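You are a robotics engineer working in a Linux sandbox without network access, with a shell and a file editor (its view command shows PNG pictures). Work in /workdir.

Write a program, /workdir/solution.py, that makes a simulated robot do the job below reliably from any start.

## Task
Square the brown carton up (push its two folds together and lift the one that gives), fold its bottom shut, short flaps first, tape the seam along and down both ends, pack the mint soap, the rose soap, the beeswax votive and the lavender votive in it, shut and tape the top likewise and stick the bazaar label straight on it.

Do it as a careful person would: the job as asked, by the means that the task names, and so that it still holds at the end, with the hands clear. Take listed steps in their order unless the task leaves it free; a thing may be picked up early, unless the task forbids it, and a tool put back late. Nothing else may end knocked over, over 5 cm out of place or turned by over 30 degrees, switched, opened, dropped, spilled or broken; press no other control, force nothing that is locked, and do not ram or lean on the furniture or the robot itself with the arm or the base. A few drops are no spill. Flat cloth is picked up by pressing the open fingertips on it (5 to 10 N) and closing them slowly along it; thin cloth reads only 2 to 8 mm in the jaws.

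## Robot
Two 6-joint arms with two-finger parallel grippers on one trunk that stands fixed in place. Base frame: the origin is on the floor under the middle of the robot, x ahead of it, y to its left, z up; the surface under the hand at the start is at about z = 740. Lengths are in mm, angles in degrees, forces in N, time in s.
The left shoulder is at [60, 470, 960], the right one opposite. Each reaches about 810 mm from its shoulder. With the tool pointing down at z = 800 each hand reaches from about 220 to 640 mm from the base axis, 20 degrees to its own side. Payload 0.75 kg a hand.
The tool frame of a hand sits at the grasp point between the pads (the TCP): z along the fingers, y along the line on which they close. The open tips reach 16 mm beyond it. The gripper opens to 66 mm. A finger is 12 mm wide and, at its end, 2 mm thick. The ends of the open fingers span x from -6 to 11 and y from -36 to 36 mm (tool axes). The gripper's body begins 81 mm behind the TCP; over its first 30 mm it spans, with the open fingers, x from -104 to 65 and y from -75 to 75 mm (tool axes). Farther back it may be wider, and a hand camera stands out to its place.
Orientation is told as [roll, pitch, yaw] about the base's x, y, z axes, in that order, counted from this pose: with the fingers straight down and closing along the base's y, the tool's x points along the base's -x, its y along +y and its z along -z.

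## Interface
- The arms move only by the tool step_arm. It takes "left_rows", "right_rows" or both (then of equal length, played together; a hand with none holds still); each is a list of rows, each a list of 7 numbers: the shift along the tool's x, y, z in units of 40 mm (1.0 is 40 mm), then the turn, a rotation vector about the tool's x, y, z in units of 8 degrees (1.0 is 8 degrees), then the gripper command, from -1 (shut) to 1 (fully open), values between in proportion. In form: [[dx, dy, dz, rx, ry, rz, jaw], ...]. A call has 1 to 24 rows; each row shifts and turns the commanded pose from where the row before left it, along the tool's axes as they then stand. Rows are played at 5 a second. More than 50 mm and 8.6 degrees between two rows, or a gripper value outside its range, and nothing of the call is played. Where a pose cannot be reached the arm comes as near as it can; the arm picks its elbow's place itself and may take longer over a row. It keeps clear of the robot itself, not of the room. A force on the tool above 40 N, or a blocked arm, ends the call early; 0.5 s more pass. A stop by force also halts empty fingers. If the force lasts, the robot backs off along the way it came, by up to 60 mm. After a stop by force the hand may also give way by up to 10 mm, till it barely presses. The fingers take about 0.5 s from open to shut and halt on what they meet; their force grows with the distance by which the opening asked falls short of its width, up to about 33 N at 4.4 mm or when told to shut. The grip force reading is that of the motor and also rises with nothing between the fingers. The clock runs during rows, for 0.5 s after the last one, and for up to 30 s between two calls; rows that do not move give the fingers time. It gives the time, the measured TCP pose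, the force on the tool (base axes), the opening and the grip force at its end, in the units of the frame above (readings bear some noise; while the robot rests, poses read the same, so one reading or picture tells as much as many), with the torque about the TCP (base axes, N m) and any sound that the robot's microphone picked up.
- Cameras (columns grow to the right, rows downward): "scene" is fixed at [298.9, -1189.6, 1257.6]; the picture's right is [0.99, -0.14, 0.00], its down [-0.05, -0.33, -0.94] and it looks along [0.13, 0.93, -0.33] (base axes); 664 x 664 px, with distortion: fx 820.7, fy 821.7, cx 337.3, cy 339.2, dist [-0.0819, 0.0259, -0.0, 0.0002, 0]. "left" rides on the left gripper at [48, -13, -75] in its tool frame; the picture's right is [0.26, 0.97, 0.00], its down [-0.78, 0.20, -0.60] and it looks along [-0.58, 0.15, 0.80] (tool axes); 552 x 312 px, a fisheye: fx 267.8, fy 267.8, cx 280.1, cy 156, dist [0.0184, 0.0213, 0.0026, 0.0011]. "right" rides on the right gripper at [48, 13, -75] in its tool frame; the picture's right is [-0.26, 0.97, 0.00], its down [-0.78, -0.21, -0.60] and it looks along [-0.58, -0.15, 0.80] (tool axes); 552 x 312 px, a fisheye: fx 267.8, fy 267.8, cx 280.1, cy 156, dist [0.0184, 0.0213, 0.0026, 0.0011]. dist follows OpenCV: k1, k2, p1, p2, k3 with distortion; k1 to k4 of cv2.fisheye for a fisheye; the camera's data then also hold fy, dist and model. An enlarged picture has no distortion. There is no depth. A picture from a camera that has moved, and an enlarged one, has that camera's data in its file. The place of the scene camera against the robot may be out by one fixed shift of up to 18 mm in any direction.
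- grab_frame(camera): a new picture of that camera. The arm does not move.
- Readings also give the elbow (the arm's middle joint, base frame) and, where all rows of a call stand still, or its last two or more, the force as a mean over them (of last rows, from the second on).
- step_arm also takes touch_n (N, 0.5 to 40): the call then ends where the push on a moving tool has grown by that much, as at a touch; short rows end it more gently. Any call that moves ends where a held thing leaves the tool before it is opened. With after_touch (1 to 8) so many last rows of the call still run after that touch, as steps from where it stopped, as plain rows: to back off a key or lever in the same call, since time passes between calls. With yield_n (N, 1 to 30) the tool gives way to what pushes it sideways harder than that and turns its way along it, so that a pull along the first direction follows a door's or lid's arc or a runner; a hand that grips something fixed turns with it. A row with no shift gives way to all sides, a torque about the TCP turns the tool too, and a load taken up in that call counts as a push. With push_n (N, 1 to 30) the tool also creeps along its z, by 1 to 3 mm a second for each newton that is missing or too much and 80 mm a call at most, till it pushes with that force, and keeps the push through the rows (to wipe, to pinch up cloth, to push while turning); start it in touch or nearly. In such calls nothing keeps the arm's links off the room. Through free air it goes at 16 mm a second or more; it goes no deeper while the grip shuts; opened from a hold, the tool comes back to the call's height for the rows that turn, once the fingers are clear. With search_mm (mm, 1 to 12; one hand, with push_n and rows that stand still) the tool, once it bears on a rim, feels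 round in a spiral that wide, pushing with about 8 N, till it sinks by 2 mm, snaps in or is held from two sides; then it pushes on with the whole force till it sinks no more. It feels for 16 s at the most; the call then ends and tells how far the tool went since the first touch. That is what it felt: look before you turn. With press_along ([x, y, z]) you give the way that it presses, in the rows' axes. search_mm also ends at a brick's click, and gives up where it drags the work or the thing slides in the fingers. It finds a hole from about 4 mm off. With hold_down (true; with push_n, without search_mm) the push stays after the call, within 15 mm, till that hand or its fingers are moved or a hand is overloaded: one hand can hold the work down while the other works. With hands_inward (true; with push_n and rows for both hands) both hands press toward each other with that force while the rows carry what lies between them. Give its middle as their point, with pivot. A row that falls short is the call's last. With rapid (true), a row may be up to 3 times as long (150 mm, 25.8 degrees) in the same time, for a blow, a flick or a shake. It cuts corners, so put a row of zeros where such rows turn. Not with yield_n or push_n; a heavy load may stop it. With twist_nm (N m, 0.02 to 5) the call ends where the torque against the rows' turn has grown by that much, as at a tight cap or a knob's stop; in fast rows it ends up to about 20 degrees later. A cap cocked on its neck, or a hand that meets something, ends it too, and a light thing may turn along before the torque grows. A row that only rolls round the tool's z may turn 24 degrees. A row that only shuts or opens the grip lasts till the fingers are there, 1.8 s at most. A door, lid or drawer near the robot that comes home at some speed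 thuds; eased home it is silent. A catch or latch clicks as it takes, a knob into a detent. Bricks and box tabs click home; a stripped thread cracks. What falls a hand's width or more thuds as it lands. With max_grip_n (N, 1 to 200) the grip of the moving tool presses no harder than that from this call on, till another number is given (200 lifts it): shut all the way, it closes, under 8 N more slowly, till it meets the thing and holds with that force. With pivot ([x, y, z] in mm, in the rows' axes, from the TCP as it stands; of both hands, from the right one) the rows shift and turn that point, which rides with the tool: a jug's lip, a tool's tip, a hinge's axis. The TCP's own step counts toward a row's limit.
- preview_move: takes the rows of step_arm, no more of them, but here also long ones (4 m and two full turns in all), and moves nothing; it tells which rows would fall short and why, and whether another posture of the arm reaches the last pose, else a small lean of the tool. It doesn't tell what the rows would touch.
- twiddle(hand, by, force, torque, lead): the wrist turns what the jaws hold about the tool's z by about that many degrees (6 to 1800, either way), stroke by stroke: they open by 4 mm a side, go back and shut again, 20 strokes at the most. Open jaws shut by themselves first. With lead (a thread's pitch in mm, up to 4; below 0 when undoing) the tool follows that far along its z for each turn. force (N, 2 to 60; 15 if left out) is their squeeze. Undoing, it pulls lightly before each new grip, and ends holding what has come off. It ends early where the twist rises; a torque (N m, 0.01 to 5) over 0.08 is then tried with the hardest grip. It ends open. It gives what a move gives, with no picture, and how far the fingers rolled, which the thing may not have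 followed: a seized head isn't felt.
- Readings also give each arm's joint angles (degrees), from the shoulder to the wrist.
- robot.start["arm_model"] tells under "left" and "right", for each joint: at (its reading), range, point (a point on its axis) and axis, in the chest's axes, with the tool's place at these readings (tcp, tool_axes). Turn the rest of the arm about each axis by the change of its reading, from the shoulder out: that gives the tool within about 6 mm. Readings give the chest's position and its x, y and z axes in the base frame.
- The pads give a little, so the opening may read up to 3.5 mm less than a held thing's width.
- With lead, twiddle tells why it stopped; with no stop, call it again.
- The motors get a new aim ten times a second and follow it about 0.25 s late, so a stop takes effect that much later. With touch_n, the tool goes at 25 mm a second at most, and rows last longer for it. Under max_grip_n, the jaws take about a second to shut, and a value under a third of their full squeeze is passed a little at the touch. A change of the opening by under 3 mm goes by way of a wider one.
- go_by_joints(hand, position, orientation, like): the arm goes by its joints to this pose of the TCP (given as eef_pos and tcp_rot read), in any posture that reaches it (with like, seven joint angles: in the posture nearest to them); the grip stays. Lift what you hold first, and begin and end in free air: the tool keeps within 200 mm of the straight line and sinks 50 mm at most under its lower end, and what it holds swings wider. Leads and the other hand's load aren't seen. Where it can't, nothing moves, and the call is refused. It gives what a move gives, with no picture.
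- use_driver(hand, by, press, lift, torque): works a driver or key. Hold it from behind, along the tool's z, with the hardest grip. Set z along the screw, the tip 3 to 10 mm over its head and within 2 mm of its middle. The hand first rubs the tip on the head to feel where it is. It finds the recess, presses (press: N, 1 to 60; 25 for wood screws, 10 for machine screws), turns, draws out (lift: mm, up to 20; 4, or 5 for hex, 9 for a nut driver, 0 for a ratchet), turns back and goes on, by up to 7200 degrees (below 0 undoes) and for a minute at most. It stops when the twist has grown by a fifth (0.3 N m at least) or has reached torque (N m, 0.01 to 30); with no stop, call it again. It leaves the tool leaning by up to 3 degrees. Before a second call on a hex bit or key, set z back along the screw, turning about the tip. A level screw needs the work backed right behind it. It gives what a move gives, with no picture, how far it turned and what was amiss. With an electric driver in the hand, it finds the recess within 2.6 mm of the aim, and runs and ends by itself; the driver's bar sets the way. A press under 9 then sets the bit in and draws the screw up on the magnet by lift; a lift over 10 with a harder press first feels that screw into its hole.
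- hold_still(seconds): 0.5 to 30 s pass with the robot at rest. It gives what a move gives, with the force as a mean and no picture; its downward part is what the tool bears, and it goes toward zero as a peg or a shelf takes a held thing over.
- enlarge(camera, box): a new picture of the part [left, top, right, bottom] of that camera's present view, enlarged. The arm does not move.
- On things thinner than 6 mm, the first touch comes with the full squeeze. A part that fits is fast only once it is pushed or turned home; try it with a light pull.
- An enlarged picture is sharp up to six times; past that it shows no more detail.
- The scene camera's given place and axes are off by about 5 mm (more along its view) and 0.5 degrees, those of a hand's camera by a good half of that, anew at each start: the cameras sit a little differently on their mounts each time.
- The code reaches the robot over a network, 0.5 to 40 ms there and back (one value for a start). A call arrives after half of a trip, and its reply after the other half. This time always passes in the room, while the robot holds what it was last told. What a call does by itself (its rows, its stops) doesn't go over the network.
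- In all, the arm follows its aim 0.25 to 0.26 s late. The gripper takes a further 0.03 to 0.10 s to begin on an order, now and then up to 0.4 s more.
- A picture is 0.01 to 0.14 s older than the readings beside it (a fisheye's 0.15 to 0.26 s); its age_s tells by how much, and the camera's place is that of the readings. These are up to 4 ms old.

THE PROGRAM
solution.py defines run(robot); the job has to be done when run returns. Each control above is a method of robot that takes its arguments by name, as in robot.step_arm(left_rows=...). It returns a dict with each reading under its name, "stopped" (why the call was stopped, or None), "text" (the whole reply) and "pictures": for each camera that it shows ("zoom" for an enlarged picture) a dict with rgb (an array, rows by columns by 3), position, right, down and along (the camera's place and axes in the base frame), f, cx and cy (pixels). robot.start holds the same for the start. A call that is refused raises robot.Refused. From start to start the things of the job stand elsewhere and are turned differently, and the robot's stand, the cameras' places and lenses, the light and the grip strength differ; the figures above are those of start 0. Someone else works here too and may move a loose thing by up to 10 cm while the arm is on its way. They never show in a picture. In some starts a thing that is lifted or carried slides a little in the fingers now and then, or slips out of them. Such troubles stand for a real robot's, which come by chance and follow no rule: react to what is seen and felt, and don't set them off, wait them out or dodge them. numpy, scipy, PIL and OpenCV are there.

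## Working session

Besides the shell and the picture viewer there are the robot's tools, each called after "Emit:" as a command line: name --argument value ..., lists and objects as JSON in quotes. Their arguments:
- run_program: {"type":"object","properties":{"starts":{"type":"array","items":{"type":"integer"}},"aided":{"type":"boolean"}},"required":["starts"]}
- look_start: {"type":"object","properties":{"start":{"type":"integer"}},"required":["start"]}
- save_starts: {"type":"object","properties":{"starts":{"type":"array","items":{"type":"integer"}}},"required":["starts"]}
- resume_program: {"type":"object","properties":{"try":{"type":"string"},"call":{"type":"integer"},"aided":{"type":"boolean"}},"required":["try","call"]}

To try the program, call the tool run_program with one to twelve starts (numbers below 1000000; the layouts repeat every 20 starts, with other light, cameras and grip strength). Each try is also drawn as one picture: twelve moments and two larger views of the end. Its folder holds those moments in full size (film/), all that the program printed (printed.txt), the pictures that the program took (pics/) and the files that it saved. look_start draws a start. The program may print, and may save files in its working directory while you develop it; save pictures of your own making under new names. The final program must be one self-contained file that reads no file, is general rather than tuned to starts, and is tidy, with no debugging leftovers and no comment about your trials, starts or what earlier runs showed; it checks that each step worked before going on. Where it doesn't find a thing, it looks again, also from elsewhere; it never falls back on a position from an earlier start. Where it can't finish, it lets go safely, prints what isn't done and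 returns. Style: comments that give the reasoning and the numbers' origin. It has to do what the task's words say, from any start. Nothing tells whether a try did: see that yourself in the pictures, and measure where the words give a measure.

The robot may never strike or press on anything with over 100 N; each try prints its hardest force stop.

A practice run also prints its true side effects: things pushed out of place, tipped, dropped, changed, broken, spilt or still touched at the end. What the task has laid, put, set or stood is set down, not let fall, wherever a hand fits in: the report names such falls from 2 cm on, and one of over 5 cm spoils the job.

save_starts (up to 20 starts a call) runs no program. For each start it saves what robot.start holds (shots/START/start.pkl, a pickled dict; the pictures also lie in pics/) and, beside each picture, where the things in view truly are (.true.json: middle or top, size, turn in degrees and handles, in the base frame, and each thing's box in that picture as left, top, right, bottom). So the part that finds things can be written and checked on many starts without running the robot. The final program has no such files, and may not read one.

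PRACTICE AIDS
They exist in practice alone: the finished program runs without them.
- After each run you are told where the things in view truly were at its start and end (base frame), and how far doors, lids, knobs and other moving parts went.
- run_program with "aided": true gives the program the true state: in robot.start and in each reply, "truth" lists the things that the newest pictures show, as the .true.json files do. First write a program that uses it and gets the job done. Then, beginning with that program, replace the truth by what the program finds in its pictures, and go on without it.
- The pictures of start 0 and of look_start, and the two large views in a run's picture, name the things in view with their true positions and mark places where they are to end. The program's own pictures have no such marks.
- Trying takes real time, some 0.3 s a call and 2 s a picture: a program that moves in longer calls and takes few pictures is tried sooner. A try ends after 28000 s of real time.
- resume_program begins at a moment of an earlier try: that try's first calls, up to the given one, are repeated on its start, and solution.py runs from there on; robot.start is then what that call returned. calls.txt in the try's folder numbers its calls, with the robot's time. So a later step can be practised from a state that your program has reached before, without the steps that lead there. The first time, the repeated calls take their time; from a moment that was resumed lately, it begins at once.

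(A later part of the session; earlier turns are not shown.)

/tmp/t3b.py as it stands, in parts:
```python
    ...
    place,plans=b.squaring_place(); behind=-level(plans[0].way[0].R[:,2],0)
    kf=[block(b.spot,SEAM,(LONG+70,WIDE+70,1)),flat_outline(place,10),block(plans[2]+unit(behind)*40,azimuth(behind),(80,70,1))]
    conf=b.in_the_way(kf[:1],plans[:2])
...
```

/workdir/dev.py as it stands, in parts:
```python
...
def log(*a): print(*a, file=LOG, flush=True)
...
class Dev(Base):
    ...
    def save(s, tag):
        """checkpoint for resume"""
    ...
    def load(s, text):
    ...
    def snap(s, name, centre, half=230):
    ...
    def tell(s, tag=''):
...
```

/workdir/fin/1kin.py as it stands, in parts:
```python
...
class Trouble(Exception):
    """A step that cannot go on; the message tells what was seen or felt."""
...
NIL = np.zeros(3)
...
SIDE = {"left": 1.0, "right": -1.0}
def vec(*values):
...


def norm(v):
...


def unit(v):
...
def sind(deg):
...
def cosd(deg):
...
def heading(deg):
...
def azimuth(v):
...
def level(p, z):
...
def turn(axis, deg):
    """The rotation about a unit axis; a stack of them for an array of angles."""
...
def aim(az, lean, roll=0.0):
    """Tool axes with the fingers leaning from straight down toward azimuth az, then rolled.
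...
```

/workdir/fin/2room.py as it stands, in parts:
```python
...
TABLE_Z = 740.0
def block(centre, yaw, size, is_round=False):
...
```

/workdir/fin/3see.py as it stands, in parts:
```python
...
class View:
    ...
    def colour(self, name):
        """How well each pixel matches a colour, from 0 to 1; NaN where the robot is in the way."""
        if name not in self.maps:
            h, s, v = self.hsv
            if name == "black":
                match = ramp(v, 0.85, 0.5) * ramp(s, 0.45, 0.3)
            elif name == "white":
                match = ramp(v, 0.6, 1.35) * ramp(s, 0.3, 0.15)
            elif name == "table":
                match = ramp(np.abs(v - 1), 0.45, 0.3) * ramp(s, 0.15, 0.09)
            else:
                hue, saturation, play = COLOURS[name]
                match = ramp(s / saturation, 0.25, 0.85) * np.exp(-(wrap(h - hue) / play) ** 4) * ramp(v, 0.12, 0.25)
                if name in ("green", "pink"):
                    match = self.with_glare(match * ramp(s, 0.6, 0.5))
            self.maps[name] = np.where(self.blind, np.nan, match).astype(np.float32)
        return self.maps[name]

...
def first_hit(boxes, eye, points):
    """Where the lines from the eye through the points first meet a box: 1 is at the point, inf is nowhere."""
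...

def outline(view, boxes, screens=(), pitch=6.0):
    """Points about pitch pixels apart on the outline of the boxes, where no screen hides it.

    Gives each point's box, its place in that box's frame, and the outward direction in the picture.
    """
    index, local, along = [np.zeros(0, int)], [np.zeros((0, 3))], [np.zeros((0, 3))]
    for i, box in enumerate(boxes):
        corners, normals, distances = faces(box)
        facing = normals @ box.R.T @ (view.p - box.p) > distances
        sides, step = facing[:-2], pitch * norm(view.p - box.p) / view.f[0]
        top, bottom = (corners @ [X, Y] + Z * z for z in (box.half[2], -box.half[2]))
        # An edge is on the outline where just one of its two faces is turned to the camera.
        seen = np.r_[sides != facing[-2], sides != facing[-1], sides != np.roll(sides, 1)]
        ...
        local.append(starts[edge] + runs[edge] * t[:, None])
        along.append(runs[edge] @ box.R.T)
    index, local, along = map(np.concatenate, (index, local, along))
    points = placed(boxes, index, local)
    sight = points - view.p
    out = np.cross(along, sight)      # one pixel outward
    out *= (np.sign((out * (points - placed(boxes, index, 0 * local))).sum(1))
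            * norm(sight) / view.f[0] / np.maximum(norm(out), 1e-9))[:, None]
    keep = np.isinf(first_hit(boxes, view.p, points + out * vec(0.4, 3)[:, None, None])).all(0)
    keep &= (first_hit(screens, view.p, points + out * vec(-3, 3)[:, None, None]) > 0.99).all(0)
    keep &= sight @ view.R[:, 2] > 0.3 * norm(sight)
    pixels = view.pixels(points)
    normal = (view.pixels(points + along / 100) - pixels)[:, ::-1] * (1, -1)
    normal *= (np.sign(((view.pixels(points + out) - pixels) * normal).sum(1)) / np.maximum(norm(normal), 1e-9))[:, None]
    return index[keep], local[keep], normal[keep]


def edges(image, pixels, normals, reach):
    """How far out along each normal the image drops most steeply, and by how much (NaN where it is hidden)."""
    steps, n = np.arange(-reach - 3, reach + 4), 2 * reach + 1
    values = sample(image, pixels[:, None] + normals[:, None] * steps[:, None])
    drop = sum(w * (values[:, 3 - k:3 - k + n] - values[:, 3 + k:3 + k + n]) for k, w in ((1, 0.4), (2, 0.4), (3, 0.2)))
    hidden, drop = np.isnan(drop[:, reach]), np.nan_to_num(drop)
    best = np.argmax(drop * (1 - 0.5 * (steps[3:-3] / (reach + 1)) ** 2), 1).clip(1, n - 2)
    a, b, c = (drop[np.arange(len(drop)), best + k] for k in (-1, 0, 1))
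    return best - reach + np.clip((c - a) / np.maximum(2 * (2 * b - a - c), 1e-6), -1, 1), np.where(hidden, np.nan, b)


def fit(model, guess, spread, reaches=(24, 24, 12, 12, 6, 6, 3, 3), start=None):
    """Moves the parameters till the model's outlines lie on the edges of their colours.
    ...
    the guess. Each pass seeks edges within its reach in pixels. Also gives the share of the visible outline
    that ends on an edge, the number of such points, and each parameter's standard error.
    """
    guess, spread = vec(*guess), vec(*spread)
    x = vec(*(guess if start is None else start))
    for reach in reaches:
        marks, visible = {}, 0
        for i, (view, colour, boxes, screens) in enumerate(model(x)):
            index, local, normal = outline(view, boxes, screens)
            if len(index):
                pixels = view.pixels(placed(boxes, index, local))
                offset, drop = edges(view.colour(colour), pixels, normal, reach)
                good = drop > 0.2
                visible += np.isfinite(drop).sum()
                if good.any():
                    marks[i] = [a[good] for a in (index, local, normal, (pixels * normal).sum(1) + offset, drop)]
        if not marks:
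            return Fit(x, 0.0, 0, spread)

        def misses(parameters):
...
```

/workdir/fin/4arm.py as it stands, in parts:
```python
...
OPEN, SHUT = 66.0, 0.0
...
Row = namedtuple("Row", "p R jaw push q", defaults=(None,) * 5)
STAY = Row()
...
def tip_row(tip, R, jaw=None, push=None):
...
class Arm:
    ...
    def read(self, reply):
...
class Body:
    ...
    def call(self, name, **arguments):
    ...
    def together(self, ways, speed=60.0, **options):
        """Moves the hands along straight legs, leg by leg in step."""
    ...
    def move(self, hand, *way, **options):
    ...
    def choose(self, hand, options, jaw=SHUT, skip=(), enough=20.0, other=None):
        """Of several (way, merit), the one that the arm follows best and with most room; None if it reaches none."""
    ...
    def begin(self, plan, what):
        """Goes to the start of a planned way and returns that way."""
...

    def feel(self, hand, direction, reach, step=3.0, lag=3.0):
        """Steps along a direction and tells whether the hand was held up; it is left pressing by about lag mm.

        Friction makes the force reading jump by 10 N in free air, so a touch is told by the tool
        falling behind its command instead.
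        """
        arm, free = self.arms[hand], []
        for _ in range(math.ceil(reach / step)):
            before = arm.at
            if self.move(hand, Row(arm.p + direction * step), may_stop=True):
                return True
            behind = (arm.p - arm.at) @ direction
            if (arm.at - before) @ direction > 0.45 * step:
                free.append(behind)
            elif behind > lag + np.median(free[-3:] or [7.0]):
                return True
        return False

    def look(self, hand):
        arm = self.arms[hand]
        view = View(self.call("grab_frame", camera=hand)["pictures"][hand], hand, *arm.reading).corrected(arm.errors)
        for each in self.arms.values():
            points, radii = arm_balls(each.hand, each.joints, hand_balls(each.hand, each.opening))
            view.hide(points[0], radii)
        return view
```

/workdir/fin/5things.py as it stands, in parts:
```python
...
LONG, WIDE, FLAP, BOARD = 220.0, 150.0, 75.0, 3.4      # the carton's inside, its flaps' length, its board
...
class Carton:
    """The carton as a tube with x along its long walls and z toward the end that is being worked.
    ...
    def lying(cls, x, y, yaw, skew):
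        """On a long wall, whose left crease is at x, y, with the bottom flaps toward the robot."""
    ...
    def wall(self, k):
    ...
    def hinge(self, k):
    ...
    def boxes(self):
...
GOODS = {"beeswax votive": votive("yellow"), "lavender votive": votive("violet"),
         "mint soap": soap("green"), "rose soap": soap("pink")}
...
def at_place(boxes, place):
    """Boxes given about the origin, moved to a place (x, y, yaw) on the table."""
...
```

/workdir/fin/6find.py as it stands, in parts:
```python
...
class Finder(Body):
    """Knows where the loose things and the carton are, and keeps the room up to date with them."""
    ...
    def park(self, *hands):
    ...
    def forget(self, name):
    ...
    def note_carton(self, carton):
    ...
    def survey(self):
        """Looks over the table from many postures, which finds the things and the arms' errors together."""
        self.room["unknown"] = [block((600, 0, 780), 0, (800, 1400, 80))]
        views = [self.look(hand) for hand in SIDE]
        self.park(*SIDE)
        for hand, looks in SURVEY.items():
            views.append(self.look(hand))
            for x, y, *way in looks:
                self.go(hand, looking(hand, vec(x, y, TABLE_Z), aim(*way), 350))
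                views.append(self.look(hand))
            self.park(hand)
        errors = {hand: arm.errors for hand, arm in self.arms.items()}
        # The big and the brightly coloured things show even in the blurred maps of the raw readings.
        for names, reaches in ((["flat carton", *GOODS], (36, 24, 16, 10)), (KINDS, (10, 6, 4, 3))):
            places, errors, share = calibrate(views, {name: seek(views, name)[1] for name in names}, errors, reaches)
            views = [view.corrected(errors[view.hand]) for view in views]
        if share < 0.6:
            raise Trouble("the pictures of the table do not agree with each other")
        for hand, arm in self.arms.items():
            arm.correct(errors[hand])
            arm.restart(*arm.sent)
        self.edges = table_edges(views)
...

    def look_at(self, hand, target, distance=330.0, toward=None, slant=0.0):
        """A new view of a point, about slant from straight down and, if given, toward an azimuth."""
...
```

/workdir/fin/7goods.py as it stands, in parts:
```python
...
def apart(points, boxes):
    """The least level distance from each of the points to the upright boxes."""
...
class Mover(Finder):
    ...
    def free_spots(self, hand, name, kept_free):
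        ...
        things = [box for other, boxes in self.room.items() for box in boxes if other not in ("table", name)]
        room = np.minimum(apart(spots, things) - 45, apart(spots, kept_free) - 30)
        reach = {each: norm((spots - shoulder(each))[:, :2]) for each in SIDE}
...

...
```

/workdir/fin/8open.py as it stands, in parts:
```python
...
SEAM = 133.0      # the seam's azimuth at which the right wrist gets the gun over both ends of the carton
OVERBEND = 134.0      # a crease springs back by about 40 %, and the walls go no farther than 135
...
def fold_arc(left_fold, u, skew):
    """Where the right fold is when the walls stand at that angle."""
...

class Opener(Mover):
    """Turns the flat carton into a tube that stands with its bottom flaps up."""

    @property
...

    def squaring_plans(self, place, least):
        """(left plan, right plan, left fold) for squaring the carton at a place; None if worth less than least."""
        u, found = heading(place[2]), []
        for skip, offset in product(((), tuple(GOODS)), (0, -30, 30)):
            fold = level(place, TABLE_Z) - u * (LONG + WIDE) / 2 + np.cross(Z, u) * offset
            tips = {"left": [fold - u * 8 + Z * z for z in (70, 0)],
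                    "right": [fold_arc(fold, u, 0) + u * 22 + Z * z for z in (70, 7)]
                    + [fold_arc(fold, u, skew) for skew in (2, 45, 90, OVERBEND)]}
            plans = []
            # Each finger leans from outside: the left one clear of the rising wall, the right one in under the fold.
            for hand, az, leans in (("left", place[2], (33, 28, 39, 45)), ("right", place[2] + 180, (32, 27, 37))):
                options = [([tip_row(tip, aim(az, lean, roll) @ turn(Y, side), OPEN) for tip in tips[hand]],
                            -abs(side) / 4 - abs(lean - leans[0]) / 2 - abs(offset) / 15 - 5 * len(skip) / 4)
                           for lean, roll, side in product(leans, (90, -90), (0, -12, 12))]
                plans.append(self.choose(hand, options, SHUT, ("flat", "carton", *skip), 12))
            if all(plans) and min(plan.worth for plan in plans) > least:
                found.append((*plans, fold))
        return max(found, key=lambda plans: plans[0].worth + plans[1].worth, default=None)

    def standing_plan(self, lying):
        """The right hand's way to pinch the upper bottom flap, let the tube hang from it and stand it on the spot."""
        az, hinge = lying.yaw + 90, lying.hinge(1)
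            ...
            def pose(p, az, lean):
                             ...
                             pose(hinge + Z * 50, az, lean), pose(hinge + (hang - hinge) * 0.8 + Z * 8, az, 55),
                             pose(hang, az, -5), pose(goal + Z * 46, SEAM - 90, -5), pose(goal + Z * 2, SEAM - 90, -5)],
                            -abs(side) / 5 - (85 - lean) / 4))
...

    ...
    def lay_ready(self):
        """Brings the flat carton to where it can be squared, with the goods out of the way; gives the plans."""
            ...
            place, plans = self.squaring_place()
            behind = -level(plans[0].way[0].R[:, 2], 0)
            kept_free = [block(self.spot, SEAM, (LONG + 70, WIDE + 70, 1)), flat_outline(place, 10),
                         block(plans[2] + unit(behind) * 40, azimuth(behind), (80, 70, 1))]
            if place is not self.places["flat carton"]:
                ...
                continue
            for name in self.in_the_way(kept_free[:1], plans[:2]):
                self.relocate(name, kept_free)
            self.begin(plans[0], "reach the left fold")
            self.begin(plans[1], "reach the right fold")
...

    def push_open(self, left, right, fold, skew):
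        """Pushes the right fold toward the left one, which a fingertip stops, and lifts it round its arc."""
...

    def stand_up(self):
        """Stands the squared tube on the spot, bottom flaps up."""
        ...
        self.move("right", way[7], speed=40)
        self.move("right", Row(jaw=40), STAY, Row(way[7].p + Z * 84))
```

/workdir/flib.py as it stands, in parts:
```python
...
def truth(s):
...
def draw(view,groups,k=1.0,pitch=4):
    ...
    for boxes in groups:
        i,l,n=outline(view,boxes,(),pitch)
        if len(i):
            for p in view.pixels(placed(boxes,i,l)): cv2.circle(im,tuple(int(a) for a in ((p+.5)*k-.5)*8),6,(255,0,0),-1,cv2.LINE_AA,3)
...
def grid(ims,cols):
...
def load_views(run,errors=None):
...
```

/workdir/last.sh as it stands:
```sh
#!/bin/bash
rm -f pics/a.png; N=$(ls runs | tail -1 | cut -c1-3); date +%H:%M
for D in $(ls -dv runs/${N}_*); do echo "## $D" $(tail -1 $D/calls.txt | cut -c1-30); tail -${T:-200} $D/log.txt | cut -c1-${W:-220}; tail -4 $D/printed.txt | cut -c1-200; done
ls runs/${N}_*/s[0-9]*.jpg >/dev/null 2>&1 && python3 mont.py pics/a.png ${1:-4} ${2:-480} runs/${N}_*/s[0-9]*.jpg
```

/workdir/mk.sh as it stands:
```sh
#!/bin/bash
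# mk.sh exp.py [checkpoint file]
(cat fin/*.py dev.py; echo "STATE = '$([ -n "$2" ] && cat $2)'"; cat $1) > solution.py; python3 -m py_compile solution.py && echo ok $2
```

```bash
cd /workdir; python3 - <<'E'
s=open('fin/4arm.py').read()
a=s.index('    def feel('); b=s.index('    def look(')
s=s[:a]+'''    def feel(self, hand, direction, reach, step=3.0, lag=3.0):
        """Steps along a direction and tells whether the hand was held up; it is left pressing by about lag mm.

        Friction makes the force reading jump by 10 N in free air, so a touch is told by the tool falling
        behind its command instead; and as a joint may stick for one step, it has to do so twice.
        """
        arm = self.arms[hand]
        behind = [(arm.p - arm.at) @ direction] * 3
        for _ in range(math.ceil(reach / step) + 2):
            if self.move(hand, Row(arm.p + direction * step), may_stop=True):
                return True
            behind.append((arm.p - arm.at) @ direction)
            excess = behind[-1] - np.median(behind[-5:-2])
            if excess > max(lag, 1.3 * step) and min(np.diff(behind[-3:])) > 0.5 * step:
                self.move(hand, Row(arm.p - direction * (excess - lag)))
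                return True
        return False

'''+s[b:]
open('fin/4arm.py','w').write(s)

s=open('fin/8open.py').read()
a=s.index('    def squaring_plans'); b=s.index('    def standing_plan')
s=s[:a]+'''    def squaring_plans(self, place, least):
        """The left and the right hand's ways to square the carton at a place; None if worth less than least."""
        u, found = heading(place[2]), []
        for skip, offset in product(((), tuple(GOODS)), (0, -25, 25)):
            fold = level(place, TABLE_Z) - u * (LONG + WIDE) / 2 + np.cross(Z, u) * offset
            options = {"left": [], "right": []}
            for lean, roll, yaw in product((32, 27, 37), (90, -90), (0, -15, 15, -30, 30)):
                merit = -abs(yaw) / 5 - abs(lean - 32) / 2 - abs(offset) / 15 - 5 * len(skip) / 4
                # Each hand leans from outside, the left one more in the end, to clear the rising wall.
                R, end = aim(place[2] + yaw, lean, roll), aim(place[2] + yaw, 43, roll)
                options["left"].append(([at_fold(fold - u * 6 + Z * z, R, BOARD) for z in (70, 0)]
                                        + [at_fold(fold + Z * 12, end, BOARD)], merit))
                R, height = aim(place[2] + 180 + yaw, lean, roll), BOARD + WIDE * sind(2)
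                options["right"].append(([at_fold(fold + u * (LONG + WIDE + 7) + Z * z, R, height) for z in (70, 0)]
                                         + [at_fold(fold_arc(fold, u, skew), R, height) for skew in (45, 90, OVERBEND)], merit))
            plans = [self.choose(hand, options[hand], 12, ("flat", "carton", *skip), 12) for hand in SIDE]
            if all(plans) and min(plan.worth for plan in plans) > least:
                found.append(plans)
        return max(found, key=lambda plans: plans[0].worth + plans[1].worth, default=None)

'''+s[b:]
s=s.replace('''class Opener(Mover):''','''def at_fold(foot, R, height):
    """A leaning hand whose lower fingertip stands on the table, opened till the upper one is that high over foot.

    A flat carton gives only if it is pushed within a millimetre or two of its creases' axes; pushed
    at its boards' outer corners, it locks. The arm is not that exact, but the table and the jaws are.
    """
    across = R[:, 1] * np.sign(R[2, 1])
    span = height / across[2]
    return tip_row(foot + Z * height - across * span / 2, R, max(span - 5, SHUT))      # each tip is 2.5 thick


class Opener(Mover):''')
s=s.replace('''            behind = -level(plans[0].way[0].R[:, 2], 0)
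''','''            behind = unit(level(-plans[0].way[0].R[:, 2], 0))
''').replace("block(plans[2] + unit(behind) * 40, azimuth(behind), (80, 70, 1))","block(plans[0].way[0].p + behind * 50, azimuth(behind), (120, 70, 1))")
s=s.replace("plans[:2]","plans").replace('''            self.begin(plans[0], "reach the left fold")''','''            self.park(*SIDE)
            self.begin(plans[0], "reach the left fold")''')
s=s.replace('''pose(goal + Z * 2, SEAM - 90, -5)],''','''pose(goal + Z * 2, SEAM - 90, -5),
                             pose(goal + Z * 62, SEAM - 90, 5)],''').replace("pose(goal + Z * 46, SEAM - 90, -5)","pose(goal + Z * 30, SEAM - 90, -5)").replace("Row(jaw=40), STAY, Row(way[7].p + Z * 84))","Row(jaw=45), STAY, way[8])")
a=s.index('    def push_open'); b=s.index('    def stand_up')
s=s[:a]+'''    def push_open(self, left, right):
        """Pushes the right fold toward the left one, which a fingertip stops, and lifts it round its arc."""
        u, L, R = heading(self.places["flat carton"][2]), self.left, self.right
        self.together({plan.hand: [Row(plan.way[1].p + Z * 12), Row(plan.way[1].p - Z * 3, push=-Z * 3), STAY]
                       for plan in (left, right)}, speed=50)
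        self.together({arm.hand: [Row(level(arm.p, arm.at[2] - 0.5))] for arm in (L, R)})
        planned = (right.way[1].p - left.way[1].p) @ u - 13 + 2
        for _ in range(6):
            before = R.at
            self.move("right", Row(R.p - u * 6, push=-Z * 2 - u * 3))
            log('   clamp', round((R.at - L.at) @ u - planned, 1), L.at - left.way[1].p, R.at - right.way[1].p, L.opening, R.opening)
            if (R.at - L.at) @ u < planned + 3 and (before - R.at) @ u < 3.5:
                break
        start, stop = R.at - fold_arc(NIL, u, 2), L.at

        def arc(skew, force):
            """The fingertip stays in the notch between the fold's boards if it presses along the short wall."""
            inward = -u * cosd(skew) - Z * sind(skew)
            return Row(fold_arc(start + u * min((L.at - stop) @ u, 0), u, skew) + inward * min(2, skew / 20), push=inward * force)

        def lift(force, *skews, left=STAY):
            way = [arc(skew, force) for skew in skews]
            stop = self.together({"left": [left._replace(push=u * 0.8 * force * cosd(skews[-1]))] * len(way), "right": way}, may_stop=True)
            self.call('grab_frame', camera='right'); log('   lift', skews, self.truth['brown carton right wall']['now'], round(norm(R.at - L.at) - planned), R.at - R.p, L.at - L.p)
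            return stop

        # The fold needs some 13 N to give at first and hardly any once it is half up.
        lift(6, 2, 10)
        if lift(12, 10, 14, 14) or lift(8, 20, 30, 30):
            return False
        lift(6, 40, 50, 60)
        lift(5, 70, 80, left=Row(left.way[2].p + L.p - left.way[1].p - u * 6, left.way[2].R))
        lift(5, 87, 94)
        self.move("left", Row(push=NIL), Row(L.p - L.R[:, 2] * 50), Row(L.p - u * 110 + Z * 150), speed=120)
        there = np.linspace(94, OVERBEND, 6)
        self.move("right", *(arc(skew, 4) for skew in there), STAY, speed=50)
        self.call('grab_frame', camera='right'); log('   over', self.truth['brown carton right wall']['now'], R.at - R.p)
        self.move("right", *(arc(skew, 0) for skew in there[::-1]), Row(arc(90, 0).p + Z * 45), speed=50)
        return True

'''+s[b:]
open('fin/8open.py','w').write(s)
E
sed -i 's/plans\[2\]+unit(behind)\*40,azimuth(behind),(80,70,1)/plans[0].way[0].p+unit(behind)*50,azimuth(behind),(120,70,1)/' /tmp/t3b.py; python3 /tmp/t3b.py 0 1 2 3 4 5 6 7 8 9 13 15 19
cat > exp.py <<'E'
@guarded
def run(b):
    b.survey(); b.stage='ready'
    plans=b.lay_ready(); log(b.places['flat carton']); b.save('ready'); b.stage='push'
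    if not b.push_open(*plans): raise Trouble('locked')
    b.stage='lying'
    pl=b.places['flat carton']; b.forget('flat carton')
    lf=level(pl,0)-heading(pl[2])*195; c=Carton.lying(*lf[:2],pl[2],80); b.note_carton(c)
    views=[b.look_at('left',c.p,380,slant=45),b.look_at('right',c.p,380,toward=30,slant=50)]; b.tell('squared'); b.snap('sq',c.p,300)
    f=fit(lambda x:[(v,'card',Carton.lying(*x).boxes(),[]) for v in views],(*lf[:2],pl[2],80),(15,15,6,15),(40,30,20,12,8,6,4,3)); log('lying',f.x,round(f.share,2),f.count,f.doubt,'guess',lf)
    b.note_carton(Carton.lying(*f.x)); b.save('lying'); b.stage='stand'
    b.stand_up()
    c=Carton(b.spot+Z*865.7,turn(Z,SEAM),90); b.note_carton(c); b.stage='standing'
    for hand,toward,slant in (('right',60,45),('right',0,20),('right',120,60),('left',-60,45),('left',-20,60),('left',-80,25)):
        if hand=='left': b.park('right')
        b.look_at(hand,c.p+Z*40,330,toward,slant)
    b.tell('stands'); b.snap('st',c.p,300); b.save('stands')
E
./mk.sh exp.py
```

```text
0 [ 463.1 -178.6  -97. ] -> same [(8, 4, 32), (12, 11, 32)] [] 0.4
1 [ 372.1 -221.6  -97. ] -> same [(2, 1, 32), (15, 9, 27)] ['lavender votive'] 0.5
      lave l (28, 0, -105) 28 (29, 6) [285. 145. -15.] 0.5
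2 [ 463.4 -211.1 -109. ] -> same [(2, -7, 32), (15, 10, 32)] ['beeswax votive'] 0.7
      bees l (28, 0, 60) 29 (19, -4) [ 465.  160. -140.] 0.5
3 [ 490.1 -291.8  -56. ] -> [ 455. -280.  -60.] [(12, 3, 32), (11, 2, 32)] [] 4.5
4 [ 434.3 -254.9  -81. ] -> same [(12, 3, 32), (6, -3, 27)] ['mint soap'] 0.8
      mint l (28, 0, 90) 23 (18, -7) [ 420.  100. -210.] 0.3
5 [ 427.3 -244.   -91. ] -> same [(2, 1, 32), (14, 9, 27)] ['beeswax votive'] 0.4
      bees l (28, 0, 0) 29 (29, 5) [ 285.  160. -120.] 0.6
6 [ 460. -275.  -90.] -> same [(11, 1, 37), (15, 5, 32)] ['mint soap'] 0.5
      mint r (28, 0, 90) 2 (14, 5) [ 330. -545.   50.] 0.4
7 [ 438.4 -212.6  -78. ] -> same [(6, 0, 32), (12, 7, 27)] [] 0.7
8 [ 486.3 -193.   -65. ] -> same [(2, -5, 32), (6, -4, 27)] ['beeswax votive'] 0.8
      bees l (28, 0, 75) 29 (29, 8) [ 345.   40. -175.] 0.4
9 [ 349.1 -317.1  -87. ] -> same [(12, 3, 32), (12, 6, 32)] ['lavender votive'] 0.3
      lave l (28, 0, -90) 23 (23, 20) [450. -20.  30.] 0.3
13 [ 460. -125.  -90.] -> same [(12, 11, 32), (15, 8, 32)] [] 0.4
15 [ 463.8 -312.1  -34. ] -> [ 430. -320.  -80.] [(11, 6, 37), (13, 9, 27)] ['mint soap'] 29.5
      mint l (28, 0, 90) 23 (23, 7) [ 285.  -50. -210.] 0.1
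19 [ 500.4 -295.6 -105. ] -> [ 455. -260.  -90.] [(11, 3, 37), (15, 6, 32)] ['lavender votive', 'mint soap'] 9.1
      lave l (28, 0, -165) 18 (20, 14) [345.  10.  65.] 0.2
      mint r (15, 0, -90) 23 (23, 5) [ 345. -560.  -90.] 0.5
ok
```

```bash
cd /workdir; python3 - <<'E'
s=open('fin/7goods.py').read()
s=s.replace('''        room = np.minimum(apart(spots, things) - 45''','''        things += at_place([block((-150, -17, TABLE_Z), 0, (200, 120, 1))], self.places["tape gun"])      # the hand's room
        room = np.minimum(apart(spots, things) - 45''')
open('fin/7goods.py','w').write(s)
E
sed -i "s/b.survey(); b.stage/STATE or b.survey(); b.stage/" exp.py; ./mk.sh exp.py runs/068_start8/ck_43_survey.txt
```

```text
ok runs/068_start8/ck_43_survey.txt
```

Emit:
resume_program --try "068_start8" --call 43 --aided true

```text
start 8: the program ran to its end; ended at 226 s after 88 calls; force stops 0; side effects: none; picture: runs/069_start8/film.png
truly, at the start (base frame, mm): brown carton middle [454.0, -125.0, 742.0], turned -65.0 degrees; mint soap middle [392.0, 204.0, 753.0], turned 61.0 degrees; brown carton inside top [413.0, -144.0, 818.0], turned -65.0 degrees; rose soap middle [517.0, 201.0, 753.0], turned -69.0 degrees; beeswax votive middle [393.0, 113.0, 758.0], turned -170.0 degrees; lavender votive middle [483.0, 77.0, 758.0], turned 166.0 degrees; bazaar label middle [644.0, 117.0, 815.0], turned -76.0 degrees; brown carton left bottom flap middle [362.0, -130.0, 748.0], turned to 0.0 degrees (shut 90.0, open 0.0); brown carton front bottom flap middle [374.0, -163.0, 742.0], turned to 0.0 degrees (shut 90.0, open 0.0); brown carton left wall middle [439.0, -94.0, 748.0], turned to 2.0 degrees (shut 90.0, open 0.0); brown carton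 back bottom flap middle [438.0, -299.0, 751.0], turned to 0.0 degrees (shut 90.0, open 0.0); brown carton back wall middle [518.0, -261.0, 751.0], turned to 178.0 degrees (shut 90.0, open 0.0); brown carton left top flap middle [516.0, -57.0, 748.0], turned to 0.0 degrees (shut 90.0, open 0.0); brown carton right bottom flap middle [456.0, -329.0, 744.0], turned to -0.0 degrees (shut 90.0, open 0.0); brown carton front top flap middle [534.0, -87.0, 742.0], turned to 0.0 degrees (shut 90.0, open 0.0); brown carton right wall middle [533.0, -293.0, 744.0], turned to 2.0 degrees (shut 90.0, open 0.0)
truly, at the end (base frame, mm): brown carton middle [327.0, -242.0, 866.0], turned -47.0 degrees; brown carton inside top [383.0, -190.0, 911.0], turned -47.0 degrees; rose soap middle [517.0, 201.0, 753.0], turned -69.0 degrees; beeswax votive middle [318.0, 120.0, 758.0], turned -169.0 degrees; lavender votive middle [454.0, 167.0, 758.0], turned 179.0 degrees; brown carton back bottom flap middle [453.0, -153.0, 955.0], turned to -1.3 degrees (shut 90.0, open 0.0); brown carton left bottom flap middle [314.0, -115.0, 951.0], turned to 0.0 degrees (shut 90.0, open 0.0); brown carton front bottom flap middle [327.0, -242.0, 955.0], turned to 0.1 degrees (shut 90.0, open 0.0); brown carton right bottom flap middle [465.0, -280.0, 951.0], turned to -0.0 degrees (shut 90.0, open 0.0); brown carton back wall middle [453.0, -153.0, 866.0], turned to 97.8 degrees (shut 90.0, open 0.0); brown carton left wall middle [314.0, -115.0, 866.0], turned to 82.2 degrees (shut 90.0, open 0.0); brown carton right wall middle [466.0, -280.0, 866.0], turned to 82.2 degrees (shut 90.0, open 0.0); brown carton front top flap middle [327.0, -242.0, 778.0], turned to 0.7 degrees (shut 90.0, open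 0.0); brown carton back top flap middle [452.0, -153.0, 778.0], turned to 0.1 degrees (shut 90.0, open 0.0); brown carton left top flap middle [315.0, -116.0, 782.0], turned to 1.3 degrees (shut 90.0, open 0.0); brown carton right top flap middle [465.0, -280.0, 782.0], turned to -0.0 degrees (shut 90.0, open 0.0)
truly, parts that move: brown carton left bottom flap turns from 90 (shut) to 0 (open) degrees: 0 at the start, 0 to 0 on the way, 0 at the end; brown carton front bottom flap turns from 90 (shut) to 0 (open) degrees: 0 at the start, 0 to 0.1 on the way, 0.1 at the end; brown carton left wall turns from 90 (shut) to 0 (open) degrees: 2 at the start, 2 to 135 on the way, 82.2 at the end; brown carton back bottom flap turns from 90 (shut) to 0 (open) degrees: 0 at the start, -3.2 to 0 on the way, -1.3 at the end; brown carton back wall turns from 90 (shut) to 0 (open) degrees: 178 at the start, 45 to 178 on the way, 97.8 at the end; brown carton left top flap turns from 90 (shut) to 0 (open) degrees: 0 at the start, 0 to 1.4 on the way, 1.3 at the end; brown carton right bottom flap turns from 90 (shut) to 0 (open) degrees: -0 at the start, -0 to -0 on the way, -0 at the end; brown carton front top flap turns from 90 (shut) to 0 (open) degrees: 0 at the start, 0 to 0.7 on the way, 0.7 at the end
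```

```bash
cd /workdir; ./last.sh 3 400
```

```text
22:53
## runs/069_start8 131 226.3 s enlarge
[ 489.9 -190.3  -64.2]
[75] t=135 == ready
   clamp 15.0 [-1.   2.4 -0.5] [ 1.7 -0.7 -2.2] 2.1 13.8
   clamp 11.0 [-0.9  2.3 -0.4] [ 0.4  3.  -1.9] 2.1 13.9
   clamp 4.0 [-0.9  2.2 -0.3] [-2.   9.5 -2.2] 1.8 13.5
   clamp 3.7 [-0.9  2.2 -0.3] [-2.4  9.6 -2. ] 1.7 13.0
   clamp 3.1 [-0.9  2.6 -0.4] [-4.3  9.8 -2.2] 1.6 12.9
   clamp 2.9 [-0.8  2.8 -0.4] [-5.3  9.6 -2. ] 1.6 12.5
   lift (2, 10) 2.0 3 [ 1.4 -2.7 -5.3] [0.5 2.5 1. ]
   lift (10, 14, 14) 11.9 1 [ 0.6 -3.  -5.2] [1.  2.2 1.2]
   lift (20, 30, 30) 13.2 0 [  2.7 -13.1  -3.9] [1.9 3.3 1.2]
   lift (40, 50, 60) 57.3 -40 [ 5.3 -9.1 -1.8] [1.6 3.8 0.8]
   lift (70, 80) 76.6 -72 [ 6.1 -8.2  1.1] [ -0.1   6.9 -10.8]
   lift (87, 94) 89.0 -97 [ 11.2 -16.1   4. ] [ -0.4   7.7 -10.9]
   over 135.0 [ 21.  -14.5   3.7]
[104] t=172 squared | inside nan -69.0 tilt nan walls [82.7, 82.7, 97.3] bottom [0.0, -0.0, 0.1, 0.0] top [1.4, -0.0, 0.2, 0.0]
lying [394.2  36.7 -68.1 100. ] 0.51 141 [0.9 2.3 0.2 0.8] guess [405.1 -14.8   0. ]
[106] t=172 == lying
[130] t=226 stands | inside nan -47.0 tilt nan walls [82.2, 82.2, 97.8] bottom [0.0, -0.0, 0.1, -1.3] top [1.3, -0.0, 0.7, 0.1]
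[131] t=226 == stands
```

```bash
cd /workdir; python3 - <<'E'
exec(open('/workdir/flib.py').read())
V=[v for v in load_views('069_start8') if v.info['stage'] in('lying','standing')]
grid([v.rgb[...,::-1] for v in V],3)
print(V[-1].info['truth']['brown carton left bottom flap'])
E
```

```text
{'name': 'brown carton left bottom flap', 'centre': [314.0, -115.0, 951.0], 'handles': [[334.0, -101.0, 981.0]], 'moves': 'turns', 'axis': [0.82, 0.57, 0.0], 'pivot': [314.0, -115.0, 913.0], 'now': 0.0, 'shut_open': [90.0, 0.0]}
```

View /workdir/pics/a.png

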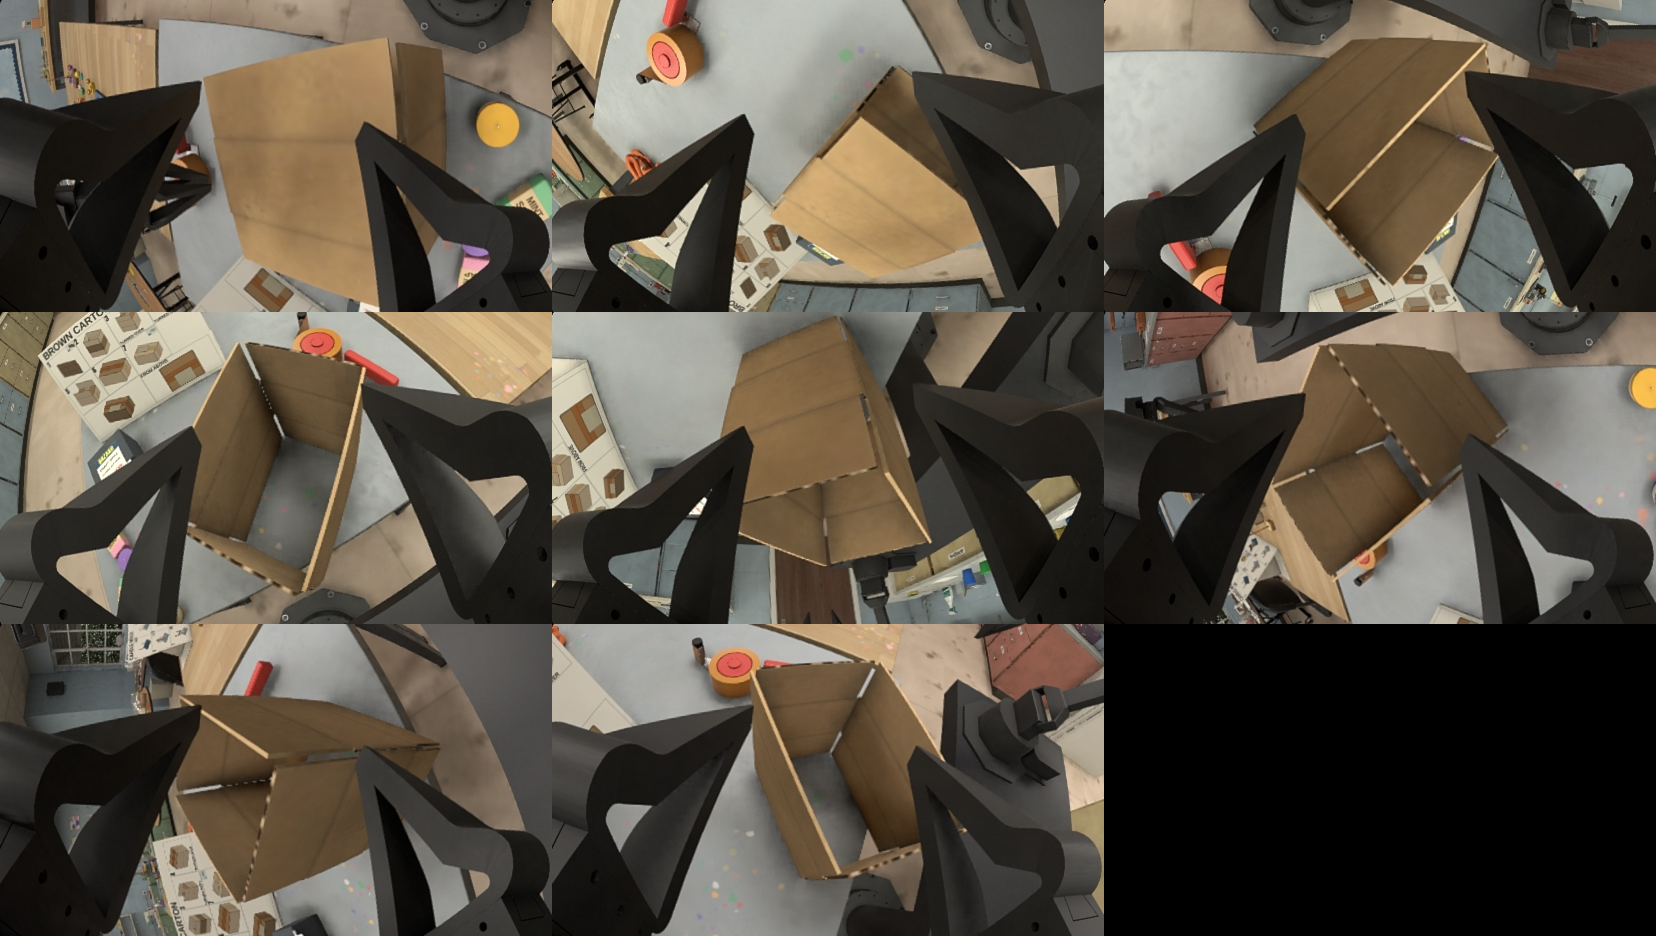

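```bash
cd /workdir; python3 - <<'E'
s=open('fin/3see.py').read()
s=s.replace('''            elif name == "table":''','''            elif name == "shade":      # no match, but the brightness, in which a step of 8 % makes an edge
                match = 2.5 * np.log(v + 0.05)
            elif name == "table":''')
s=s.replace('''def outline(view, boxes, screens=(), pitch=6.0):
    """Points about pitch pixels apart on the outline of the boxes, where no screen hides it.

    Gives each point's box, its place in that box's frame, and the outward direction in the picture.
''','''def outline(view, boxes, screens=(), inner=False, pitch=6.0):
    """Points about pitch pixels apart on the outline of the boxes, where no screen hides it.

    With inner, they lie instead on the edges at which one box stands in front of another.
    Gives each point's box, its place in that box's frame, and the outward direction in the picture.
''')
s=s.replace('''    keep = np.isinf(first_hit(boxes, view.p, points + out * vec(0.4, 3)[:, None, None])).all(0)
''','''    beside = first_hit(boxes, view.p, points + out * vec(0.4, 3)[:, None, None])
    keep = (np.isfinite(beside) & (beside > 1 + 10 / norm(sight)) if inner else np.isinf(beside)).all(0)
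''')
s=s.replace('''def edges(image, pixels, normals, reach):
    """How far out along each normal the image drops most steeply, and by how much (NaN where it is hidden)."""''','''def edges(image, pixels, normals, reach, either_way):
    """How far out along each normal the image drops most steeply, and by how much (NaN where it is hidden)."""''')
s=s.replace('''np.isnan(drop[:, reach]), np.nan_to_num(drop)
''','''np.isnan(drop[:, reach]), np.nan_to_num(np.tanh(np.abs(drop)) if either_way else drop)
''')
s=s.replace('''            index, local, normal = outline(view, boxes, screens)
''','''            index, local, normal = outline(view, boxes, screens, colour == "shade")
''').replace('''edges(view.colour(colour), pixels, normal, reach)''','''edges(view.colour(colour), pixels, normal, reach, colour == "shade")''')
open('fin/3see.py','w').write(s)
s=open('flib.py').read().replace("i,l,n=outline(view,boxes,(),pitch)\n        if len(i):","i,l,n=map(np.concatenate,zip(outline(view,boxes,(),False,pitch),outline(view,boxes,(),True,pitch)))\n        if len(i):")
s+='''
def versus(c,info,end):
    """errors of a fitted standing carton against the fresh truth: per flap (hinge error, angle error)"""
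    out=[]
    for n in ('left','right','front','back'):
        m=f'brown carton {n} {end} flap'
        if m in info['truth']:
            t=info['truth'][m]; k=min(range(4),key=lambda k:norm(c.hinge(k)-t['pivot'])); out.append((k,c.hinge(k)-t['pivot'],round(t['now']),round(c.folds[k]-t['now'])))
    return ' '.join(f'{k}:{d.round()} {a}{e:+d}' for k,d,a,e in sorted(out,key=lambda o:o[0]))
'''
open('flib.py','w').write(s)
s=open('fin/6find.py').read()
s+='''
    def fit_carton(self, views, make, guess, spread):
        """Fits a carton to the views from the guess, and from places round it (its first two numbers) if need be."""
        screens = [box for name in self.places for box in self.room[name]]

        def model(x):
            boxes = make(x).boxes()
            return [(view, colour, boxes, screens) for view in views for colour in ("card", "shade")]

        def outer(x):
            return model(x)[::2]

        best = None
        for distance, az in [(0, 0)] + list(product((45, 90), range(0, 360, 60))):
            start = vec(*guess) + np.r_[heading(az)[:2] * distance, np.zeros(len(guess) - 2)]
            rough = fit(outer, start, vec(*spread) * np.r_[1, 1, [0.5] * (len(guess) - 2)], (36, 24, 16)).x
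            found = fit(model, np.r_[rough[:2], guess[2:]], spread, (16, 12, 8, 6, 4, 3), rough)
            best = max(best or found, found, key=lambda each: each.share)
            if best.share > 0.75:
                break
        return best
'''
open('fin/6find.py','w').write(s)
E
cat > /tmp/t8.py <<'E'
exec(open('/workdir/flib.py').read())
st=pickle.load(open('/workdir/shots/0/start.pkl','rb'))
class M: start=st
b=Finder(M); V=load_views('069_start8'); ims=[]
L=[v for v in V if v.info['stage']=='lying']; S=[v for v in V if v.info['stage']=='standing']
t0=time.time(); f=b.fit_carton(L,lambda x:Carton.lying(*x),(405,-15,-64,80),(20,20,8,12)); print(f,time.time()-t0,L[-1].info['truth']['brown carton back wall']['centre'],Carton.lying(*f.x).wall(1))
ims+=[draw(v,[Carton.lying(*f.x).boxes()]) for v in L]
make=lambda x:Carton(x[:3],turn(Z,x[3]),x[4],np.r_[x[5:9],0,x[9],0,x[10]])
g=vec(400,-195,865.7,133,85,0,0,0,0,0,0); sp=(20,20,2,8,8,15,15,15,15,4,4)
for idx in ((0,3),(1,),(1,5),(2,4),(0,),(5,),(0,1,2,3,4,5)):
    t0=time.time(); f=b.fit_carton([S[i] for i in idx],make,g,sp); print(idx,f.x,round(f.share,2),f.count,f.doubt,round(time.time()-t0,1)); print('    ',versus(make(f.x),S[-1].info,'bottom'))
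ims+=[draw(v,[make(f.x).boxes()]) for v in S[:4]]
grid(ims,3)
E
python3 /tmp/t8.py
```

```text
Fit(x=array([378.1,  75.8, -67.8,  83.3]), share=np.float64(0.803921568627451), count=246, doubt=array([0.3, 0.4, 0.1, 0.2])) 1.3793492317199707 [425.0, -44.0, 894.0] [426.3 -42.3 894.1]
(0, 3) [ 392.3 -197.2  867.   133.2   82.6   -1.1    0.     0.    -0.5   -0.1    0.3] 0.84 337 [0.3 0.4 0.4 0.2 0.2 0.4 0.5 0.5 0.4 0.6 1.1] 0.6
     0:[ 2. -1.  1.] 0-1 1:[ 3. -0.  1.] 0+0 2:[4. 1. 1.] 0+0 3:[1. 1. 1.] -1+1
(1,) [ 393.9 -197.3  864.8  133.5   81.4   -0.5   -0.4   -1.6   -3.5    1.    -1.5] 0.97 217 [0.4 0.5 1.1 0.2 0.4 0.5 0.4 0.9 0.9 0.6 0.7] 0.4
     0:[ 3. -1. -1.] 0+0 1:[ 4.  1. -2.] 0-1 2:[ 6.  2. -1.] 0-2 3:[ 4. -0. -2.] -1-2
(1, 5) [ 393.2 -196.7  871.2  133.5   82.4    0.5   -0.7    2.3    1.5    0.9    1.6] 0.77 340 [0.3 0.4 0.5 0.1 0.2 0.4 0.4 0.7 0.4 0.5 0.6] 0.5
     0:[ 3. -1.  5.] 0+1 1:[4. 0. 5.] 0-1 2:[5. 2. 5.] 0+2 3:[2. 1. 5.] -1+3
(2, 4) [ 390.1 -196.8  865.9  133.8   80.9   -0.4    0.3   -3.2   -3.7    1.9    0. ] 0.76 286 [0.4 0.3 0.4 0.1 0.3 0.5 0.4 0.8 1.2 0.4 4. ] 0.6
     0:[-1. -1.  0.] 0+0 1:[ 0.  1. -0.] 0+0 2:[2. 2. 0.] 0-3 3:[ 0.  0. -0.] -1-2
(0,) [ 393.5 -196.7  864.6  134.2   81.8   -2.4   -0.3   -0.7   -4.    -0.2    0. ] 0.85 175 [0.7 0.7 0.9 0.4 0.4 1.5 0.9 0.5 1.7 0.8 4. ] 0.4
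     0:[ 2. -1. -1.] 0-2 1:[ 5.  0. -2.] 0+0 2:[ 6.  3. -1.] 0-1 3:[ 2.  2. -2.] -1-3
(5,) [ 388.5 -199.4  865.1  133.    82.9   -0.9   -0.5    1.2   -1.3    2.3   -1.1] 0.84 191 [0.7 0.6 1.6 0.2 0.4 0.5 1.5 1.3 0.6 1.  0.7] 0.4
     0:[-2. -3. -1.] 0-1 1:[-1. -3. -1.] 0-1 2:[-0. -1. -1.] 0+1 3:[-3. -1. -1.] -1+0
(0, 1, 2, 3, 4, 5) [ 392.1 -197.3  867.1  133.2   82.5   -0.1    0.2   -0.5    1.3    1.1    1.6] 0.71 855 [0.2 0.3 0.2 0.1 0.1 0.3 0.2 0.3 0.3 0.3 0.5] 18.9
     0:[ 2. -1.  1.] 0+0 1:[ 3. -0.  1.] 0+0 2:[3. 1. 1.] 0+0 3:[1. 1. 1.] -1+3
```

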